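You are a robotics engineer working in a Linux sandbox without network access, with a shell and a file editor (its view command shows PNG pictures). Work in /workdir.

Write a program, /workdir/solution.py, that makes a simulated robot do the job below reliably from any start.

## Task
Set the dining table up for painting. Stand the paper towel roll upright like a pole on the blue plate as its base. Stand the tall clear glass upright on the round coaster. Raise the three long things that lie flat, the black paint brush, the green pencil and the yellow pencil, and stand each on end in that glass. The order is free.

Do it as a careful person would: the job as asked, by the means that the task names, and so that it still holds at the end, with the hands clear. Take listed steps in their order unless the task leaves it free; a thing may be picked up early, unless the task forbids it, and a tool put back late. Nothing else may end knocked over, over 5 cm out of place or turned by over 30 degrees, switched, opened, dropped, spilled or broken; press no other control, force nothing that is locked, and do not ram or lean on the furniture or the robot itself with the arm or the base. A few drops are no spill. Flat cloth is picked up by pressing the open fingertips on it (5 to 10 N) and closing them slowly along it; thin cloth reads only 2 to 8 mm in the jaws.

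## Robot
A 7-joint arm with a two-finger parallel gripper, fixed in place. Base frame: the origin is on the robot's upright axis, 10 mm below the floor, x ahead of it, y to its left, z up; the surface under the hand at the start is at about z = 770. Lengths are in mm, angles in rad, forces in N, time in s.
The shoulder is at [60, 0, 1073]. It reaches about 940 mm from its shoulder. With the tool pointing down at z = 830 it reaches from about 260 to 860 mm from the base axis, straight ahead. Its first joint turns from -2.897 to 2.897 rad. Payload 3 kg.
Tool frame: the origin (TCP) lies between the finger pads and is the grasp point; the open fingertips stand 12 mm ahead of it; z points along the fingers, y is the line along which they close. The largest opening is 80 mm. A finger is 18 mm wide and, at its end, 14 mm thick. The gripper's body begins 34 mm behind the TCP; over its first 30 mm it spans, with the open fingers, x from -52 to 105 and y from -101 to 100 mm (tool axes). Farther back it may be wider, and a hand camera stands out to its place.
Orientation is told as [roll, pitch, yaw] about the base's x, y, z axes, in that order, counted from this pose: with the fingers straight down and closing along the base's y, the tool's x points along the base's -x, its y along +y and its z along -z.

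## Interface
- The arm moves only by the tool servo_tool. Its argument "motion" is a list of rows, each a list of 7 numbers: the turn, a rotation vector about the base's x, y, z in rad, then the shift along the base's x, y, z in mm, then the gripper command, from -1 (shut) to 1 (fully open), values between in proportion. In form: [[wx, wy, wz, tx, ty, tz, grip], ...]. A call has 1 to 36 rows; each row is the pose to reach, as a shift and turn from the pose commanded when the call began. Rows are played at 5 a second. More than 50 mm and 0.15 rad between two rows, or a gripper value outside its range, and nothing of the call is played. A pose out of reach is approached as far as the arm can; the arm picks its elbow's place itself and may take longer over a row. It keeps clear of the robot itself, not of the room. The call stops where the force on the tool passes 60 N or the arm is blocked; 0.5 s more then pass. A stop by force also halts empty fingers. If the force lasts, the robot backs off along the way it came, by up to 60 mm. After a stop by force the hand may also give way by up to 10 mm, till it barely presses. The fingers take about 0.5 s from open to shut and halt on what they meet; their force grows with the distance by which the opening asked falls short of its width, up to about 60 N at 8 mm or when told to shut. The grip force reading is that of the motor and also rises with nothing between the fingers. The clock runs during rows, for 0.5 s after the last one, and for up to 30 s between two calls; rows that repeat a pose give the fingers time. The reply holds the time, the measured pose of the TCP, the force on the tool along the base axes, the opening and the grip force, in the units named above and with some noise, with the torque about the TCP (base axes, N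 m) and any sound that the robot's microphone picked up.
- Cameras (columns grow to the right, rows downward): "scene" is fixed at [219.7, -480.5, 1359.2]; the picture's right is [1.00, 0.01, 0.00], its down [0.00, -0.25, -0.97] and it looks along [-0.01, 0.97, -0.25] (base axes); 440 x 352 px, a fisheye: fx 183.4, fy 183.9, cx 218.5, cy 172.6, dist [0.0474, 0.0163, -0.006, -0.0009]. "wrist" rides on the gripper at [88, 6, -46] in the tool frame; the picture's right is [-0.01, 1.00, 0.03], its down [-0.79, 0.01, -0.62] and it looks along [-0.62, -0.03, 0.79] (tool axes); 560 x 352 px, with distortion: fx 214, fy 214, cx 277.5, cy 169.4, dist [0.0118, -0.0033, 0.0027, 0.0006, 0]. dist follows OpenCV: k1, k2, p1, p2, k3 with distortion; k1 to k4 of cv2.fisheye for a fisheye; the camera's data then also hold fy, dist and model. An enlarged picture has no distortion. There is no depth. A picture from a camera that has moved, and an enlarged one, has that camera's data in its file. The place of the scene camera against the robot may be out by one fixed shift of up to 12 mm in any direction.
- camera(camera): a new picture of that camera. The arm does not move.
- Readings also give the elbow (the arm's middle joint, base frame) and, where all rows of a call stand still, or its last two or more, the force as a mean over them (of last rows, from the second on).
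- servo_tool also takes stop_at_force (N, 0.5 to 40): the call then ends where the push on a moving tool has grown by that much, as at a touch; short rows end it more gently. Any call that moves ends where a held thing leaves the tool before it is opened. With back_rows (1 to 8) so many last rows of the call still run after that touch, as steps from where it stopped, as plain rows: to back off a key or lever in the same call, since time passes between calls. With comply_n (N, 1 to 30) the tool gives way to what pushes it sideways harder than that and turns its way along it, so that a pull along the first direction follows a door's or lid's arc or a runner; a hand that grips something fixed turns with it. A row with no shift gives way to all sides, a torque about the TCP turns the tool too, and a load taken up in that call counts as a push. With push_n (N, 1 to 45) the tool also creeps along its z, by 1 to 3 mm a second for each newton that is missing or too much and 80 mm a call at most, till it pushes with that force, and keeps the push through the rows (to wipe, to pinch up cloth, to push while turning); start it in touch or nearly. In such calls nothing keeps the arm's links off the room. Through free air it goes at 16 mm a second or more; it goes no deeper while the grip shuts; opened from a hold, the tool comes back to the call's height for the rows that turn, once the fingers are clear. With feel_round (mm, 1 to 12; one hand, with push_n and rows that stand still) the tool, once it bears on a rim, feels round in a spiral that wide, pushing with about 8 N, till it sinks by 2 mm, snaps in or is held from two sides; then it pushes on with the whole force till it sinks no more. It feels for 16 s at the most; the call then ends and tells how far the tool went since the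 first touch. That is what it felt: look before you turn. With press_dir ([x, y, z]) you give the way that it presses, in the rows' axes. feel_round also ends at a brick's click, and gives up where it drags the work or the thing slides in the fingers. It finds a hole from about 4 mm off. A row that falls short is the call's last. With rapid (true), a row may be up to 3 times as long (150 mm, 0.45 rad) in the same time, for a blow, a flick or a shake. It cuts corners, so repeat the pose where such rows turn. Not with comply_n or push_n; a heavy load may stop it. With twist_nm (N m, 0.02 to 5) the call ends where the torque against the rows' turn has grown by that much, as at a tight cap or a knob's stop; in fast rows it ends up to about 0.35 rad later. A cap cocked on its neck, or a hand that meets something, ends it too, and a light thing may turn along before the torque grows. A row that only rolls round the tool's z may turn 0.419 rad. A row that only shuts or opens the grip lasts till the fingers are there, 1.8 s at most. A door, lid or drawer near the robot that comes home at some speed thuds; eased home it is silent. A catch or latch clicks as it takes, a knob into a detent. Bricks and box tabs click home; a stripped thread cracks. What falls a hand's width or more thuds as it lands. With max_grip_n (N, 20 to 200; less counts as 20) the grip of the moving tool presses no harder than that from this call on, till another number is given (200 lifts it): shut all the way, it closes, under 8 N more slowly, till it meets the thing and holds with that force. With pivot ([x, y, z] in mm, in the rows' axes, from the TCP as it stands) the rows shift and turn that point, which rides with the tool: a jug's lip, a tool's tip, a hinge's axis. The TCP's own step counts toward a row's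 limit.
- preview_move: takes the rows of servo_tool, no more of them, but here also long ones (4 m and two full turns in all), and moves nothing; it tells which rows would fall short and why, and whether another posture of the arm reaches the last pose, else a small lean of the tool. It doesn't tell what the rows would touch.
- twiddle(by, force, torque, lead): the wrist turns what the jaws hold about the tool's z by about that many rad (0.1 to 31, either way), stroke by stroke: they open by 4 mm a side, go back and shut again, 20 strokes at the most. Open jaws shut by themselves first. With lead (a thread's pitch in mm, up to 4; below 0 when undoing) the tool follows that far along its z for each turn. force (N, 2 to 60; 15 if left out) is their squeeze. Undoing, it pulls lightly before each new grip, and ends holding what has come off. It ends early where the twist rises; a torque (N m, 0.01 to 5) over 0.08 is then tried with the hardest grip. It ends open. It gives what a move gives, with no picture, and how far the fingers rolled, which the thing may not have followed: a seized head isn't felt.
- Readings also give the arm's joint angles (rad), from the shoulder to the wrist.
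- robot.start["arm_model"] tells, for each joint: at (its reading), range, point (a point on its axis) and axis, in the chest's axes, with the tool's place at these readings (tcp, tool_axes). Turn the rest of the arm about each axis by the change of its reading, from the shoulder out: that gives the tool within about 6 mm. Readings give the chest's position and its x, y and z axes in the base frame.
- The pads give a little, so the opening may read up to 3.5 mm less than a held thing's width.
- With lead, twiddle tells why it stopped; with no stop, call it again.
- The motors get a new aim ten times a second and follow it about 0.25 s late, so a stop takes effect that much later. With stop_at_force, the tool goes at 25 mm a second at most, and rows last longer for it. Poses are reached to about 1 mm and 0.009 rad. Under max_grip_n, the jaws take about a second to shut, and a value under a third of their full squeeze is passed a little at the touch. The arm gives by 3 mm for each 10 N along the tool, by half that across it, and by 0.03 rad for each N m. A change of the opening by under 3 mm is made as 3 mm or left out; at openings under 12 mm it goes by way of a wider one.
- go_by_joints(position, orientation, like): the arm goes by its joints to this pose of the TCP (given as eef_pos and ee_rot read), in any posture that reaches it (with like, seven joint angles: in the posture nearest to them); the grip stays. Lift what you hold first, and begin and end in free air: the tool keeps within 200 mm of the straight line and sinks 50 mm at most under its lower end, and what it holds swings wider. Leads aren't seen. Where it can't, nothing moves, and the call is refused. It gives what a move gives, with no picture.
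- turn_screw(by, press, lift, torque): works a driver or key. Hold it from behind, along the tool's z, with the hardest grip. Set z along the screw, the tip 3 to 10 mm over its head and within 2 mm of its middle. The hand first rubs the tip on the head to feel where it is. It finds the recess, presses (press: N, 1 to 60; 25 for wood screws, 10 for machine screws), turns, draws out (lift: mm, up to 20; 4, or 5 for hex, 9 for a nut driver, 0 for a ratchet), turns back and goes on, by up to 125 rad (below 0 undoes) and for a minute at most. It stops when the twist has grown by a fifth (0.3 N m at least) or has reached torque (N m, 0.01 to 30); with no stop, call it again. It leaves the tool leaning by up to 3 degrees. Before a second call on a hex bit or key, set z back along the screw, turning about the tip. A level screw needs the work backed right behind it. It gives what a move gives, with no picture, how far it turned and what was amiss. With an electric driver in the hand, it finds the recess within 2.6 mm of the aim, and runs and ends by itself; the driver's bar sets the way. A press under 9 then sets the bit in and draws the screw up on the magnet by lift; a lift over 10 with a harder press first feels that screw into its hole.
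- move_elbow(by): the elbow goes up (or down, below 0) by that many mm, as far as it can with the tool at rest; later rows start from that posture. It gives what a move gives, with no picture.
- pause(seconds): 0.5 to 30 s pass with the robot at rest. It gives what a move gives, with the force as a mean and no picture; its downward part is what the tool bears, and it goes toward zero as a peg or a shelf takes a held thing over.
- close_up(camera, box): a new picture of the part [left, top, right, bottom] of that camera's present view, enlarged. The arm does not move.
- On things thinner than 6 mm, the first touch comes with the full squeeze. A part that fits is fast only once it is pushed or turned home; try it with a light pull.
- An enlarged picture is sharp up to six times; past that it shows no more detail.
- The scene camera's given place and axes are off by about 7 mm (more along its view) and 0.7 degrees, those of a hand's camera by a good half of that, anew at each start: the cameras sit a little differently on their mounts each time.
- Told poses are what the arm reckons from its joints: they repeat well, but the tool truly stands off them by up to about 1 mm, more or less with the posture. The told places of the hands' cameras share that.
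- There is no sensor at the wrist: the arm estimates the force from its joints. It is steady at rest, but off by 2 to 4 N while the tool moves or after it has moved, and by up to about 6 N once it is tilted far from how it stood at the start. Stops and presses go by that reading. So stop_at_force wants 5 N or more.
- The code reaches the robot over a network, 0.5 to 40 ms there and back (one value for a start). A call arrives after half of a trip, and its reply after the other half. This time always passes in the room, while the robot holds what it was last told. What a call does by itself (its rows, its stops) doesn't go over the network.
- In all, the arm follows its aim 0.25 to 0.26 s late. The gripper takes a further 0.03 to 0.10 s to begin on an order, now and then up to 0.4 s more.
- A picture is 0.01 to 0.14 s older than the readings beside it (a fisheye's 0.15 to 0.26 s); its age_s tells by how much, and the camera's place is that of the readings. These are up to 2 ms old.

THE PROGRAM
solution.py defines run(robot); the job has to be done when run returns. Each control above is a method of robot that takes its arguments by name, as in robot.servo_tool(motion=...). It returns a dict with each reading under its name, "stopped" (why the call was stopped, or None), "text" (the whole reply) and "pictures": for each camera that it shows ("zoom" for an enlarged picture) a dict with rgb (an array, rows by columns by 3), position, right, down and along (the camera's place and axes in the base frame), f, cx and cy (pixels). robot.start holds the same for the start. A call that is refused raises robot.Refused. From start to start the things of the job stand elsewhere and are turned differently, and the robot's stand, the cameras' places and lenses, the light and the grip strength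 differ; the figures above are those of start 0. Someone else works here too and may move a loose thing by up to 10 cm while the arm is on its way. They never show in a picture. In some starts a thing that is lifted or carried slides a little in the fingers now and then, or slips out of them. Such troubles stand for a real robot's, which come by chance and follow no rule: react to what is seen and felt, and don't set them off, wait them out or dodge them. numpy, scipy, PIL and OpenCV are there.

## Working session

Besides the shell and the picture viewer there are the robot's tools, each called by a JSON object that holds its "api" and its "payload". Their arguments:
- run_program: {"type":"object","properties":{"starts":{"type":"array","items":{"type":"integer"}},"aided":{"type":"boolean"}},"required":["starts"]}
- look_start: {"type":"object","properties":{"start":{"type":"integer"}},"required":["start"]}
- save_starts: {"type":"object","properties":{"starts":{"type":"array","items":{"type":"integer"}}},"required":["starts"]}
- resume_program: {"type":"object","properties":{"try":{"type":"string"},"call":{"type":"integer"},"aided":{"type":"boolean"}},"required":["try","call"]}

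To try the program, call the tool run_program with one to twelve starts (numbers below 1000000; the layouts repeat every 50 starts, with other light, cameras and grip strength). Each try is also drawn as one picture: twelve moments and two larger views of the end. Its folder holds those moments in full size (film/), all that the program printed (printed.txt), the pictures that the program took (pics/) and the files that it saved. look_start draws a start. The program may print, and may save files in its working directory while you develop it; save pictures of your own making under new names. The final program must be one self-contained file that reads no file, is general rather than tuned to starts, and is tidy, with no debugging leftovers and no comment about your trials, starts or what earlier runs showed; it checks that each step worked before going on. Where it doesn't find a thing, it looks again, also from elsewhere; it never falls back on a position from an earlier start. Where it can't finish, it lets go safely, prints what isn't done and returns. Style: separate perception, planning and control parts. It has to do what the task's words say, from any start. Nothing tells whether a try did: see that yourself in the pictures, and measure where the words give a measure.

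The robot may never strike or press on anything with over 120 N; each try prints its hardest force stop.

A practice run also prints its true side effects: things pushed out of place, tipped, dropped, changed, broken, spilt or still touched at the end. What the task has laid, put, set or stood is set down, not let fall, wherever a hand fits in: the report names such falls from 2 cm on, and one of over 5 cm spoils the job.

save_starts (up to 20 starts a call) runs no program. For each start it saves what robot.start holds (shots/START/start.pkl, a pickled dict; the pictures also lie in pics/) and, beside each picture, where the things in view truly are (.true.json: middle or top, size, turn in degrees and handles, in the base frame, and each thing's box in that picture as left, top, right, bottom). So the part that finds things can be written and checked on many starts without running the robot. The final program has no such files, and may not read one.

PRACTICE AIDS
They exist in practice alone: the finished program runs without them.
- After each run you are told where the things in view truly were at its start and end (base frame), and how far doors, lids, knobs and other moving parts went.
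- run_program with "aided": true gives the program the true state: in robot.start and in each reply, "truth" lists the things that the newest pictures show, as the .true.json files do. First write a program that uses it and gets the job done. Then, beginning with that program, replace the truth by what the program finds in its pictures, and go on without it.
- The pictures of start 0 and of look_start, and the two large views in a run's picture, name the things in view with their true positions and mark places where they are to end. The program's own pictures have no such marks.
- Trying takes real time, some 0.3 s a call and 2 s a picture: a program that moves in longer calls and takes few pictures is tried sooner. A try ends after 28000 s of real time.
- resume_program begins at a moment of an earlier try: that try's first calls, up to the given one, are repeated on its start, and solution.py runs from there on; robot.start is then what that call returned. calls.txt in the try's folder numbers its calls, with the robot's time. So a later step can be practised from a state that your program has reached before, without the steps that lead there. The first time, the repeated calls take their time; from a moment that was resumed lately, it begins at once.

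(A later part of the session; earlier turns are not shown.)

```bash
cd /workdir && ls -la . src dev && wc -l src/* && cat src/1_head.py
```

```text
.:
total 96
drwxr-xr-x  9 agent agent  4096 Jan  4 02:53 .
drwxr-xr-x 22 root  root   4096 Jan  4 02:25 ..
drwxr-xr-x  2 agent agent  4096 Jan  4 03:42 dev
-rw-r--r--  1 agent agent   623 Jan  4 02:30 mont.py
drwxr-xr-x  2 agent agent  4096 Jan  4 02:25 pics
drwxr-xr-x 36 agent agent  4096 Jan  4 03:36 runs
drwxr-xr-x 62 agent agent  4096 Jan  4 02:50 shots
-rw-r--r--  1 agent agent 47406 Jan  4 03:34 solution.py
drwxr-xr-x  2 agent agent  4096 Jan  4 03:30 src
drwxr-xr-x  3 agent agent  4096 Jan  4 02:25 start0
-rw-r--r--  1 agent agent   608 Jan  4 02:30 tab.py
-rw-r--r--  1 agent agent  1096 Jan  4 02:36 tab2.py
drwxr-xr-x  2 agent agent  4096 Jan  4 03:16 v

dev:
total 108
drwxr-xr-x 2 agent agent 4096 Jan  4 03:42 .
drwxr-xr-x 9 agent agent 4096 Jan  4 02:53 ..
-rw-r--r-- 1 agent agent 8370 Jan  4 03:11 aided.py
-rw-r--r-- 1 agent agent 1992 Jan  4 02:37 base0.py
-rw-r--r-- 1 agent agent  896 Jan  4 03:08 d1.py
-rw-r--r-- 1 agent agent 1707 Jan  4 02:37 e1.py
-rw-r--r-- 1 agent agent  922 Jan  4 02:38 e2.py
-rw-r--r-- 1 agent agent 2290 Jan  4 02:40 e3.py
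-rw-r--r-- 1 agent agent 2643 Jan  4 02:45 e4.py
-rw-r--r-- 1 agent agent 2051 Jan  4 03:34 e5.py
-rw-r--r-- 1 agent agent  842 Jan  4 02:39 g.py
-rw-r--r-- 1 agent agent 1257 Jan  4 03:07 inhand.py
-rw-r--r-- 1 agent agent 2738 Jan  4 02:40 kin0.py
-rw-r--r-- 1 agent agent  463 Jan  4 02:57 lay.py
-rw-r--r-- 1 agent agent  500 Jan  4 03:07 lg.py
-rw-r--r-- 1 agent agent 3026 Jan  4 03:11 mock.py
-rw-r--r-- 1 agent agent  882 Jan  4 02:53 off.py
-rw-r--r-- 1 agent agent 1168 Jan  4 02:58 rec.py
-rw-r--r-- 1 agent agent  591 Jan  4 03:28 show.py
-rw-r--r-- 1 agent agent  383 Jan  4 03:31 t_cal.py
-rw-r--r-- 1 agent agent 2071 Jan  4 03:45 t_local.py
-rw-r--r-- 1 agent agent  369 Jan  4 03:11 t_mock.py
-rw-r--r-- 1 agent agent  669 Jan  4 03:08 t_plan.py
-rw-r--r-- 1 agent agent  339 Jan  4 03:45 t_survey.py
-rw-r--r-- 1 agent agent 2295 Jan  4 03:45 vw.py

src:
total 72
drwxr-xr-x 2 agent agent  4096 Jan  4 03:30 .
drwxr-xr-x 9 agent agent  4096 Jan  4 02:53 ..
-rw-r--r-- 1 agent agent  6689 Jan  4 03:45 1_head.py
-rw-r--r-- 1 agent agent 22286 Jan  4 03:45 2_perception.py
-rw-r--r-- 1 agent agent 27299 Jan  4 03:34 3_planning.py
-rw-r--r-- 1 agent agent  3859 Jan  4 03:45 4_control.py
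  187 src/1_head.py
  482 src/2_perception.py
  514 src/3_planning.py
   97 src/4_control.py
 1280 total
"""Set the dining table up for painting.

The towel roll goes onto the plate, the glass onto the coaster, and the two pencils and the
brush are stood in the glass.  Lengths are in mm, angles in rad, forces in N.

Parts: the things and geometry, perception, planning, control, the job.
"""
import copy
import heapq
import itertools
from dataclasses import dataclass, field, replace
from typing import NamedTuple

import cv2
import numpy as np
from scipy import ndimage, optimize
from scipy.spatial.transform import Rotation

# ======================================================================================
# The things and geometry
# ======================================================================================

ROLL, PLATE, GLASS, COASTER = "towel roll", "plate", "glass", "coaster"
BRUSH, GREEN, YELLOW = "brush", "green pencil", "yellow pencil"
PENCILS = (GREEN, YELLOW)
STICKS = (GREEN, YELLOW, BRUSH)
BASE_OF = {ROLL: PLATE, GLASS: COASTER}

RADIUS = {ROLL: 80.0, PLATE: 100.0, GLASS: 35.0, COASTER: 48.0}
HEIGHT = {ROLL: 279.0, PLATE: 21.0, GLASS: 140.0, COASTER: 7.0,
          BRUSH: 17.0, GREEN: 7.6, YELLOW: 7.6}
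LENGTH = {BRUSH: 220.0, GREEN: 172.0, YELLOW: 172.0}
SEAT = {PLATE: 14.0, COASTER: 7.0}      # height at which a base carries its load
CORE_RADIUS = 20.5                      # of the roll's card tube
RING = {GLASS: 34.5, COASTER: 37.5}     # radius of the dark line that each of them shows
GLASS_FLOOR = 9.0                       # thickness of the glass's bottom
# The brush's half width along its length, from the bristles' end to the handle's end.
BRUSH_OUTLINE = np.array([[-108, 26.5], [-14, 25], [5, 19.5], [21, 13], [33, 10], [45, 11],
                          [69, 15], [85, 15.5], [101, 14], [109, 10], [114, 2]], float)
FERRULE = (-52.0, -14.0)                # where the brush's metal band begins and ends
PAINTED = 135.0                         # length of a pencil's coloured part

UP = np.array([0.0, 0.0, 1.0])
SHOULDER = np.array([60.0, 0.0, 1073.0])
TOOL_AT_ZERO = np.diag([-1.0, 1.0, -1.0])
ROUGH_TABLE = 770.0


def turn(vector):
    """Rotation matrix of a rotation vector."""
    return Rotation.from_rotvec(vector).as_matrix()


def turn_between(start, end):
    """Rotation vector, in base axes, that takes the axes `start` to `end`."""
    return Rotation.from_matrix(end @ np.swapaxes(start, -1, -2)).as_rotvec()


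def level(heading):
    """Horizontal unit vector."""
    return np.array([np.cos(heading), np.sin(heading), 0.0])


def at_height(xy, z):
    return np.array([xy[0], xy[1], z], float)


def bearing(xy):
    """Direction in which the shoulder sees a place."""
    return float(np.arctan2(xy[1] - SHOULDER[1], xy[0] - SHOULDER[0]))


def wrapped(angle):
    return (angle + np.pi) % (2 * np.pi) - np.pi


def distance(a, b):
    """Horizontal distance."""
    return float(np.hypot(a[0] - b[0], a[1] - b[1]))


def circle(radius, count=24):
    """Points of a level circle round the origin."""
    return np.array([radius * level(a) for a in np.linspace(0, 2 * np.pi, count, endpoint=False)])


def hand_axes(heading, tilt):
    """Tool axes with the fingers down and the camera on the side of `heading`; then the
    fingers lean towards `heading` by `tilt`."""
    return turn([0, 0, heading]) @ turn([0, -tilt, 0]) @ np.diag([1.0, -1.0, -1.0])


class Pose(NamedTuple):
    """A place and axes (the columns of R) in the base frame."""
    p: np.ndarray
    R: np.ndarray

    def shifted(self, by):
        return Pose(self.p + by, self.R)

    def raised(self, by):
        return self.shifted(by * UP)

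    def carrying(self, other):
        """The pose in the base frame of `other`, which is given in this one's frame."""
        return Pose(self.to_base(other.p), self.R @ other.R)

    def to_base(self, points):
        return np.asarray(points) @ self.R.T + self.p

    def to_own(self, points):
        return (np.asarray(points) - self.p) @ self.R


def tool_pose(reading):
    R = Rotation.from_euler("xyz", reading["ee_rot"]).as_matrix() @ TOOL_AT_ZERO
    return Pose(np.array(reading["eef_pos"], float), R)


def steps_along(poses, stride, swing):
    """Poses along the straight legs from poses[0] on, at most `stride` and `swing` apart."""
    steps = []
    for a, b in zip(poses, poses[1:]):
        shift, twist = b.p - a.p, turn_between(a.R, b.R)
        count = int(np.ceil(max(np.linalg.norm(shift) / stride,
                                np.linalg.norm(twist) / swing, 1e-6)))
        steps += [Pose(a.p + shift * k / count, turn(twist * k / count) @ a.R)
                  for k in range(1, count + 1)]
    return steps


@dataclass
class Thing:
    """Where a thing is: its middle, its foot's height over the table and, for a lying one,
    its direction (for the brush, towards the handle's end)."""
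    xy: np.ndarray
    heading: float = 0.0
    foot: float = 0.0


@dataclass
class World:
    """What is known of the table and the things on it."""
    table: float
    things: dict = field(default_factory=dict)
    standing: dict = field(default_factory=dict)   # ends of the sticks, from the glass's foot
    outline: np.ndarray = None                     # of the part of the table top that was seen

    def foot_of(self, name):
        thing = self.things[name]
        return at_height(thing.xy, self.table + thing.foot)

    def top_of(self, name):
        return self.foot_of(name) + HEIGHT[name] * UP

    def on_base(self, name):
        """The roll or the glass as it will stand on its base."""
        base = BASE_OF[name]
        return Thing(self.things[base].xy, foot=SEAT[base])

    def with_thing(self, name, thing):
        return replace(self, things={**self.things, name: thing})

    def with_placed(self, name):
        return self.with_thing(name, self.on_base(name))

    def solid_of(self, name, spare=3.0):
        """Points round a standing thing and what stands in it."""
        foot, ring = self.foot_of(name), circle(RADIUS[name] + spare)
        inside = [ends[1] + circle(15.0) for ends in self.standing.values() if name == GLASS]
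        return foot + np.vstack([ring, ring + HEIGHT[name] * UP, *inside])

    def inside_table(self, xy):
        """How far a place lies inside the table's edge."""
        return cv2.pointPolygonTest(self.outline, (float(xy[0]), float(xy[1])), True)

    def table_bearing(self):
        """Direction of the middle of the table's part that is in reach."""
        arc = SHOULDER + circle(600.0, 120)
        depth = np.array([self.inside_table(place) for place in arc])
        return bearing(arc[depth >= min(depth.max(), 0)].mean(0))


class Trouble(Exception):
    """A step did not go as planned."""
```

```bash
cd /workdir && cat src/2_perception.py
```

```text
# ======================================================================================
# Perception
# ======================================================================================

AS_TOLD = Pose(np.zeros(3), np.eye(3))
GOOD_FIT = 0.48         # from this fit on (1 is perfect) a thing counts as found


def camera_pose(picture):
    axes = np.column_stack([picture["right"], picture["down"], picture["along"]])
    return Pose(np.array(picture["position"], float), Rotation.from_matrix(axes).as_matrix())


def hand_solids(opening):
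    """Corners of the convex parts of the hand that its camera can see, in the tool frame."""
    finger = [[(x, y, z) for x in (-13, 13) for y, z in part]
              for part in ([(-3, 17), (18, 17), (-3, -14), (19, -14)],
                           [(0, -10), (20, -10), (10, -50), (36, -34), (36, -50)])]
    solids = [(np.array(part) + [0, opening / 2, 0]) * [1, side, 1]
              for part in finger for side in (-1, 1)]
    return solids + [np.array(list(itertools.product((-54, 34), (-104, 104), (-36, -60))))]


class Grid(NamedTuple):
    """A level raster: x runs along its rows and y down its columns."""
    corner: np.ndarray
    step: float
    size: tuple

    @classmethod
    def covering(cls, places, margin, step):
        places = np.reshape(places, (-1, 2))
        size = (np.ptp(places, axis=0) + 2 * margin) / step
        return cls(places.min(0) - margin, step, (int(size[0]) + 1, int(size[1]) + 1))

    def place(self, cells):
        return self.corner + self.step * np.asarray(cells)

    def near(self, outline, margin):
        """Which cells lie within the margin of a convex outline."""
        outside = np.ones(self.size[::-1], np.uint8)
        corners = (np.reshape(outline, (-1, 2)) - self.corner) / self.step
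        cv2.fillConvexPoly(outside, np.int32(np.rint(corners)), 0)
        return cv2.distanceTransform(outside, cv2.DIST_L2, 5) * self.step <= margin


class View:
    """A picture without distortion, in logarithmic colours, and where it was taken from."""

    def __init__(self, picture, correction=AS_TOLD):
        self.colour = np.log(np.asarray(picture["rgb"], np.float32) + 12)
        self.lens = np.array([[picture["f"], 0, picture["cx"]],
                              [0, picture.get("fy", picture["f"]), picture["cy"]], [0, 0, 1]])
        self.told = camera_pose(picture)
        self.pose = self.told.carrying(correction)
        self.clear = np.ones(self.colour.shape[:2], np.float32)

    def pixels(self, points):
        seen = self.pose.to_own(points) @ self.lens.T
        centre, depth = self.lens[:2, 2], seen[..., 2:]
        return centre + (seen[..., :2] - depth * centre) / np.maximum(depth, 2.0)

    def without(self, solids):
        """This view, leaving out what some convex solids cover."""
        view = copy.copy(self)
        view.clear = self.clear.copy()
        for solid in solids:
            ahead = solid[self.pose.to_own(solid)[:, 2] > 0]
            if len(ahead):
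                cv2.fillConvexPoly(view.clear, cv2.convexHull(np.int32(self.pixels(ahead))), 0)
        return view

    def sample(self, image, points):
        """Values of an image of this view's size at points in the room."""
        columns, rows = np.moveaxis(self.pixels(points), -1, 0)
        return ndimage.map_coordinates(image, [rows, columns], order=1)

    def sees(self, points):
        return self.sample(self.clear, points) > 0.99

    def from_above(self, image, grid, z):
        """The image laid onto a level plane, and how finely each cell is seen (0: not at all)."""
        plane = np.column_stack([[grid.step, 0, 0], [0, grid.step, 0],
                                 at_height(grid.corner, z) - self.pose.p])
        mapping = self.lens @ self.pose.R.T @ plane
        rows, columns = np.indices(self.clear.shape, np.float32)
        a, b, c = np.float32(-self.pose.R[2] @ np.linalg.inv(self.lens))
        fall = a * columns + b * rows + c
        fineness = fall * np.float32(self.lens[0, 0] / max(self.pose.p[2] - z, 1.0))
        flags = cv2.INTER_LINEAR | cv2.WARP_INVERSE_MAP
        return (cv2.warpPerspective(image, mapping, grid.size, None, flags, cv2.BORDER_REPLICATE),
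                cv2.warpPerspective(self.clear * (fall > 0.25) * fineness, mapping, grid.size,
                                    None, flags))


class Eyes:
    """Takes views with the hand's camera."""

    def __init__(self, robot):
        self.robot = robot
        self.whole = View(robot.start["pictures"]["wrist"])
        tool, camera = tool_pose(robot.start), self.whole.told
        self.mount = Pose(tool.to_own(camera.p), tool.R.T @ camera.R)
        self.correction = AS_TOLD
        self.size = np.array(self.whole.clear.shape[::-1])

    def field(self, tool):
        """The camera's field of view at a pose of the tool."""
        view = copy.copy(self.whole)
        view.pose = tool.carrying(self.mount)
        return view

    def _close_up(self, low, high):
        reply = self.robot.close_up(camera="wrist", box=[int(edge) for edge in (*low, *high)])
        return View(reply["pictures"]["zoom"], self.correction)

    def quarters(self):
        """Four enlarged views that cover the whole field."""
        corners = np.array(list(itertools.product((0.0, 0.48), repeat=2)))
        return [self._close_up(low * self.size, (low + 0.52) * self.size) for low in corners]

    def aimed_at(self, tool, points):
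        """An enlarged view of the points."""
        pixels = self.field(tool).pixels(points)
        low = np.clip(pixels.min(0), 0, self.size - 120)
        return self._close_up(low, np.clip(pixels.max(0), low + 120, self.size))


def blurred(image, sigma):
    return cv2.GaussianBlur(image, (0, 0), sigma)


def brightness(view):
    return view.colour.mean(-1)


# ---- the table's height and the camera's true place ----------------------------------------

def grain_matches(views, table, search):
    """Spots of the wood's grain found in two views: both views' numbers and the two rays."""
    grid, half = Grid.covering([(-150, -1050), (1150, 1050)], 0, 2.0), 10
    wide = half + int(search / grid.step)
    plans = []
    for view in views:
        plan, fineness = view.from_above(brightness(view), grid, table)
        plan = np.clip(128 + 700 * (plan - blurred(plan, 4)), 0, 255).astype(np.uint8)
        plans.append((plan, cv2.erode(np.uint8(fineness > 0.45), np.ones((2 * wide + 3,) * 2),
                                      borderValue=0)))
    matches = []
    for i, j in itertools.combinations(range(len(views)), 2):
        (first, in_first), (second, in_second) = plans[i], plans[j]
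        x, y, width, height = cv2.boundingRect(in_first & in_second)
        if min(width, height) < 10 or np.linalg.norm(views[i].pose.p - views[j].pose.p) < 20:
            continue
        box = np.s_[y:y + height, x:x + width]
        spots = cv2.goodFeaturesToTrack(first[box], 40, 0.01, 16, blockSize=11,
                                        mask=in_first[box] & in_second[box])
        for u, v in [] if spots is None else np.int32(spots[:, 0]) + (x, y):
            fit = cv2.matchTemplate(second[v - wide:v + wide + 1, u - wide:u + wide + 1],
                                    first[v - half:v + half + 1, u - half:u + half + 1],
                                    cv2.TM_CCOEFF_NORMED)
            best, cell = peak(fit)
            if best > 0.7 and 0 < cell.min() and cell.max() < len(fit) - 1:
                places = grid.place([(u, v), cell + (u, v) - (wide - half)])
                matches.append(((i, j), [views[k].pose.to_own(at_height(xy, table))
                                         for k, xy in zip((i, j), places)]))
    return matches


def peak(image):
    """The greatest value of an image and its column and row, to a fraction of a cell."""
    _, best, _, (u, v) = cv2.minMaxLoc(image)
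    cell = np.array([u, v], float)
    for axis, near in enumerate((image[v, max(u - 1, 0):u + 2], image[max(v - 1, 0):v + 2, u])):
        if len(near) == 3:
            cell[axis] += (near[2] - near[0]) / max(4 * near[1] - 2 * (near[0] + near[2]), 1e-9)
    return best, cell


def calibrate(views, table, doubt):
    """Makes the views agree on the wood's grain, given the table's height to within `doubt`.
    Returns that height, the outline of what was seen of the table and the camera's true pose
    against the told one; or None."""
    guess = state = np.array([0, 0, 0, 0, 0, 0, table], float)
    spread = np.array([3.0, 3.0, 7.0, 0.006, 0.006, 0.006, doubt])
    for search in (40.0, 14.0, 6.0):
        matches = grain_matches(views, state[6], search)
        if len(matches) < 60:
            return None
        numbers, rays = map(np.array, zip(*matches))
        told_p = np.array([view.told.p for view in views])[numbers]
        told_R = np.array([view.told.R for view in views])[numbers]

        def on_table(state):
            eyes = told_p + told_R @ state[:3]
            ways = np.einsum("mkij,mkj->mki", told_R, rays @ turn(state[3:6]).T)
            return (eyes + ways * (state[6] - eyes[..., 2:]) / ways[..., 2:])[..., :2]

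        def misfit(state, tolerance):
            apart = np.diff(on_table(state), axis=1)
            apart /= np.sqrt(1 + (apart ** 2).sum(-1, keepdims=True) / tolerance ** 2)
            return np.append(apart * np.sqrt(100 / len(apart)), (state - guess) / spread)

        for tolerance in (search, search / 3):
            state = optimize.least_squares(misfit, state, x_scale=spread, args=(tolerance,)).x
        correction = Pose(state[:3], turn(state[3:6]))
        for view in views:
            view.pose = view.told.carrying(correction)
    places = on_table(state)
    agreed = places[np.linalg.norm(places[:, 0] - places[:, 1], axis=1) < 2.0, 0]
    agreed = agreed[(np.linalg.norm(agreed[:, None] - agreed, axis=-1) < 70).sum(1) > 3]
    if len(agreed) < 60:
        return None
    return state[6], cv2.convexHull(np.float32(agreed)), correction


# ---- things on the table ---------------------------------------------------------------------

def ramp(values, low, high):
    return np.clip((values - low) / (high - low), 0, 1)


def coolness(view):
    return blurred(view.colour[..., 2] - view.colour[..., 0], 0.8)


def blueness(view):
    return ramp(coolness(view), 0.15, 0.5)


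def paint_of(name):
    """A feature in which a pencil's paint stands out against wood."""
    mix = np.float32({GREEN: (-1, 1, 0), YELLOW: (0.2, 0.8, -1)}[name])
    return lambda view: view.colour @ mix


def mosaic(views, feature, grid, z):
    """The mean of a feature over the views on a level plane, and where it is known."""
    total = weight = 0.0
    for view in views:
        plan, fineness = view.from_above(feature(view), grid, z)
        total, weight = total + plan * fineness ** 2, weight + fineness ** 2
    return total / (weight + 1e-9), np.float32(weight > 0.02)


def offsets(reach, step):
    """The cells of a square filter, as complex numbers in mm from its middle."""
    line = step * np.arange(-int(reach / step) - 1, int(reach / step) + 2)
    return line + 1j * line[:, None]


def filtered(image, kernel):
    return cv2.filter2D(np.float32(image), -1, np.float32(kernel), borderType=cv2.BORDER_CONSTANT)


def known_mean(plan, known, kernel, least):
    """Mean of what is known under a kernel round each cell; it fades where less than the
    share `least` is known."""
    kernel = kernel / kernel.sum()
    return filtered(plan * known, kernel) / np.maximum(filtered(known, kernel), least)


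def band_mean(plan, known, step, inner, outer):
    radius = np.abs(offsets(outer, step))
    band = ramp(radius, inner - step, inner) - ramp(radius, outer, outer + step)
    return known_mean(plan, known, band, 0.15)


def edge_map(plan, known, step, radius):
    """For each cell, how well a feature (0 to 1) ends at a circle round it (up to 1)."""
    inside = band_mean(2 * plan - 1, known, step, radius - 6, radius - 0.5)
    outside = band_mean(1 - 2 * plan, known, step, radius + 0.5, radius + 6)
    return np.sqrt(np.maximum(inside, 0) * np.maximum(outside, 0))


def ring_map(views, grid, z, radius):
    """For each cell, how clearly the views show a thin dark ring round it (up to 1)."""
    total = weight = 0.0
    for view in views:
        plan, fineness = view.from_above(brightness(view), grid, z)
        fineness = np.minimum(cv2.erode(fineness, np.ones((3, 3))), 1.0) ** 2
        plan = blurred(plan, 1.0)
        bend = np.stack([cv2.Sobel(plan, -1, 2, 0) - cv2.Sobel(plan, -1, 0, 2),
                         2 * cv2.Sobel(plan, -1, 1, 1)])
        total = total + bend * (fineness / (cv2.magnitude(*bend) + 0.04))
        weight = weight + fineness
    cells = offsets(radius + grid.step, grid.step)
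    ring = ramp(np.abs(np.abs(cells) - radius), grid.step, 0)
    ring = ring / ring.sum() * np.exp(2j * np.angle(cells))
    return ((filtered(total[0], ring.real) + filtered(total[1], ring.imag))
            / np.hypot(filtered(weight, np.abs(ring)), 0.2))


def round_thing_map(views, name, grid, z):
    """For each cell, how well the views show the thing's top there, at the height z."""
    if name in RING:
        return ring_map(views, grid, z, RING[name])
    if name == PLATE:
        return edge_map(*mosaic(views, blueness, grid, z), grid.step, RADIUS[PLATE])
    dark, known = mosaic(views, lambda view: ramp(brightness(view), 4.8, 4.3), grid, z)
    paper = band_mean(1 - dark, known, grid.step, CORE_RADIUS + 6, RADIUS[ROLL] - 8)
    return edge_map(dark, known, grid.step, CORE_RADIUS) * ramp(paper, 0.6, 0.85)


def roll_body_map(views, grid, table, area):
    """For each cell, how far all views agree on a pale column standing there."""
    wood = np.median(mosaic(views, coolness, grid, table)[0][area])

    def paleness(view):
        return (ramp(coolness(view), 0.85 * wood, 0.5 * wood) * (1 - blueness(view))
                * ramp(brightness(view), 4.2, 4.6) - 0.5)

    layers = [mosaic(views, paleness, grid, table + height) for height in (5, 40, 90, 160, 250)]
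    return (np.mean([band_mean(*layer, grid.step, 0.0, RADIUS[ROLL]) for layer in layers], 0) * 1.4
            - band_mean(*layers[0], grid.step, RADIUS[ROLL] + 6, RADIUS[ROLL] + 30) * 0.6)


def painted(paint, width):
    """Where a paint feature stands out in stripes under `width` cells wide (0 to 1)."""
    patch = np.ones((int(width / 2) * 2 + 1,) * 2)
    return ramp(cv2.morphologyEx(paint, cv2.MORPH_TOPHAT, patch), 0.06, 0.24)


def blackness(view):
    red = view.colour[..., 0]
    return ramp(np.float32(np.percentile(red[::4, ::4], 70)) - red, 0.3, 0.9)


def stick_plan(views, name, grid, table):
    """Where a lying stick's colour shows (up to 1) or doesn't (-1), and where that is known."""
    z = table + 0.6 * HEIGHT[name]
    if name == BRUSH:
        plan, known = mosaic(views, blackness, grid, z)
    else:
        paint, known = mosaic(views, paint_of(name), grid, z)
        plan = painted(np.where(known, paint, 9), 15 / grid.step)
    return 2 * plan - 1, known


def stick_pattern(name, cells):
    """Weights of the places (along + 1j * across) at which the stick's colour should show,
    and of those round them at which it should not."""
    along, across = cells.real, np.abs(cells.imag)
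    if name == BRUSH:
        ends = np.maximum(BRUSH_OUTLINE[0, 0] - along, along - BRUSH_OUTLINE[-1, 0])
        outside = np.maximum(across - np.interp(along, *BRUSH_OUTLINE.T), ends)
        band = (FERRULE[0] < along) & (along < FERRULE[1])
        return (outside < 0) & ~band, ((outside > 0) | band) & (outside < 10)
    inside = (np.abs(along) < PAINTED / 2) & (across < 3)
    around = (np.abs(along) < PAINTED / 2 + 22) & (across < 9) & ~inside
    return inside, around * np.where(across < 3, 3.0, across > 4.5)


def fit_stick(views, name, table, guess):
    """How well a stick fits near a guess (up to 1), and its place."""
    grid = Grid.covering(guess.xy, LENGTH[name] / 2 + 40, 0.8)
    plan, known = stick_plan(views, name, grid, table)
    images = blurred(plan * known, 1.0), blurred(known, 1.0)
    cells = offsets(LENGTH[name] / 2 + 15, 1.3)
    pattern = np.array([part / part.sum() for part in stick_pattern(name, cells)])
    cells, pattern = cells[pattern.any(0)], pattern[:, pattern.any(0)]

    def misfit(change):
        places = cells * np.exp(1j * (guess.heading + change[2] / 60))
        u, v = guess.xy + change[:2] - grid.corner
        where = np.array([places.imag + v, places.real + u]) / grid.step
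        shown, seen = (pattern @ ndimage.map_coordinates(image, where, order=1) for image in images)
        inside, around = shown / np.maximum(seen, 0.45)
        return (around - inside) / 2

    best = optimize.minimize(misfit, np.zeros(3), method="Nelder-Mead", options={
        "initial_simplex": np.vstack([np.zeros(3), 3 * np.eye(3)]), "xatol": 0.05, "fatol": 1e-4})
    return -best.fun, Thing(guess.xy + best.x[:2], guess.heading + best.x[2] / 60)


def whole_pencil(views, table, paint):
    """The pencil whose painted part lies as `paint`: its middle is nearer to the eraser."""
    way = level(paint.heading)
    ends = (at_height(paint.xy, table + 4)
            + np.multiply.outer(np.outer([1, -1], PAINTED / 2 + np.arange(3, 20)), way))
    cool = sum(view.sample(coolness(view), ends).mean(1) * view.sees(ends).all() for view in views)
    return Thing(paint.xy + 4.5 * np.sign(cool[0] - cool[1]) * way[:2], paint.heading)


def search_stick(views, name, grid, table, area):
    plan, known = stick_plan(views, name, grid, table)
    cells = offsets(LENGTH[name] / 2 + 15, grid.step)
    found = []
    for heading in np.arange(72) * np.pi / (36 if name == BRUSH else 72):
        inside, around = stick_pattern(name, cells * np.exp(-1j * heading))
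        fit, cell = peak(area * filtered(plan * known,
                                         inside / inside.sum() - around / around.sum()))
        found.append((fit, Thing(grid.place(cell), heading)))
    fit, thing = fit_stick(views, name, table, best_of(found)[1])
    return fit, thing if name == BRUSH else whole_pencil(views, table, thing)


def best_of(found):
    return max(found, key=lambda pair: pair[0])


def screens(world, name):
    """The solids that may hide a thing or be taken for it."""
    tall = [ROLL] + [GLASS] * (name == COASTER or name in STICKS and bool(world.standing))
    return [world.solid_of(other) for other in tall if other in world.things and other != name]


def search(views, world, name, outline, margin, foot=0.0):
    """How well a thing fits at its likeliest place within `margin` of an outline, and that
    place."""
    views = [view.without(screens(world, name)) for view in views]
    wide = np.ptp(np.reshape(outline, (-1, 2)), axis=0).max() + 2 * margin > 600
    step = 2.0 if name in STICKS else 1.5 if wide else 1.0
    grid = Grid.covering(outline, margin + RADIUS.get(name, 110.0) + 15, step)
    area = grid.near(outline, margin)
    if name in STICKS:
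        return search_stick(views, name, grid, world.table, area)
    fit, cell = peak(area * round_thing_map(views, name, grid, world.table + foot + HEIGHT[name]))
    return fit, Thing(grid.place(cell), foot=foot)


def find_near(views, world, name, margin):
    """A thing within `margin` of where it was last known to be, or None."""
    last = world.things[name]
    fit, thing = search(views, world, name, last.xy, margin, last.foot)
    return thing if fit > GOOD_FIT else None


def find_with_height(views, world, name):
    """The roll or glass near its known place and how high it stands, from views taken at
    different places; or None."""
    fit, thing = best_of(search(views, world, name, world.things[name].xy, 45.0, foot)
                         for foot in np.arange(0.0, 29.0, 3.5))
    return thing if fit > GOOD_FIT else None


def find_on_table(views, world, name):
    """A thing anywhere on the table, or None.  The roll's place is only rough."""
    if name == ROLL:
        grid = Grid.covering(world.outline, 250.0, 6.0)
        area = grid.near(world.outline, 120.0) & grid.near(SHOULDER[:2], 1020.0)
        fit, cell = peak(area * roll_body_map(views, grid, world.table, area))
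        thing = Thing(grid.place(cell))
    else:
        fit, thing = search(views, world, name, world.outline, 80.0)
    return thing if fit > GOOD_FIT else None


def find_under_hand(view, world, name):
    """A stick that is only partly in view, if it still lies where it was; else None."""
    last = world.things[name]
    fit, thing = fit_stick([view.without(screens(world, name))], name, world.table, last)
    along, across, _ = turn([0, 0, -last.heading]) @ at_height(thing.xy - last.xy, 0)
    if (fit < 0.8 * GOOD_FIT or abs(along) > 16 or abs(across) > 6
            or abs(thing.heading - last.heading) > 0.08):
        return None
    return Thing(last.xy + across * level(last.heading + np.pi / 2)[:2], thing.heading)


def search_in_glass(views, world, name):
    """How well a stick fits standing in the glass, and its ends from the glass's foot."""
    foot = world.foot_of(GLASS)
    lows = np.vstack([circle(0, 1), circle(8, 6), circle(15, 12), circle(22, 18)])
    rims = np.vstack([circle(0, 1), circle(10, 12), circle(20, 24), circle(29.5, 48)])
    ways = rims - lows[:, None] + (HEIGHT[GLASS] - GLASS_FLOOR) * UP
    ways /= np.linalg.norm(ways, axis=-1, keepdims=True)
    lows = np.broadcast_to(lows[:, None] + GLASS_FLOOR * UP, ways.shape).reshape(-1, 3)
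    ways = ways.reshape(-1, 3)
    coloured = np.r_[20:120:8, 172:216:4] if name == BRUSH else np.r_[26:150:6]
    points = foot + lows[:, None] + coloured[:, None] * ways[:, None]
    shown = seen = 0.0
    for view in views:
        fineness = view.lens[0, 0] / view.pose.to_own(world.top_of(GLASS))[2]
        image = (blackness(view) if name == BRUSH
                 else painted(blurred(paint_of(name)(view), 0.8), 16 * fineness))
        shown = shown + view.sample(blurred(image, 1.5 * fineness) * view.clear, points).mean(1)
        seen = seen + view.sample(view.clear, points).mean(1)
    fits = shown / np.maximum(seen, 0.7 * len(views))
    best = np.argmax(fits)
    return fits[best], lows[best] + np.outer([0, LENGTH[name]], ways[best])
```

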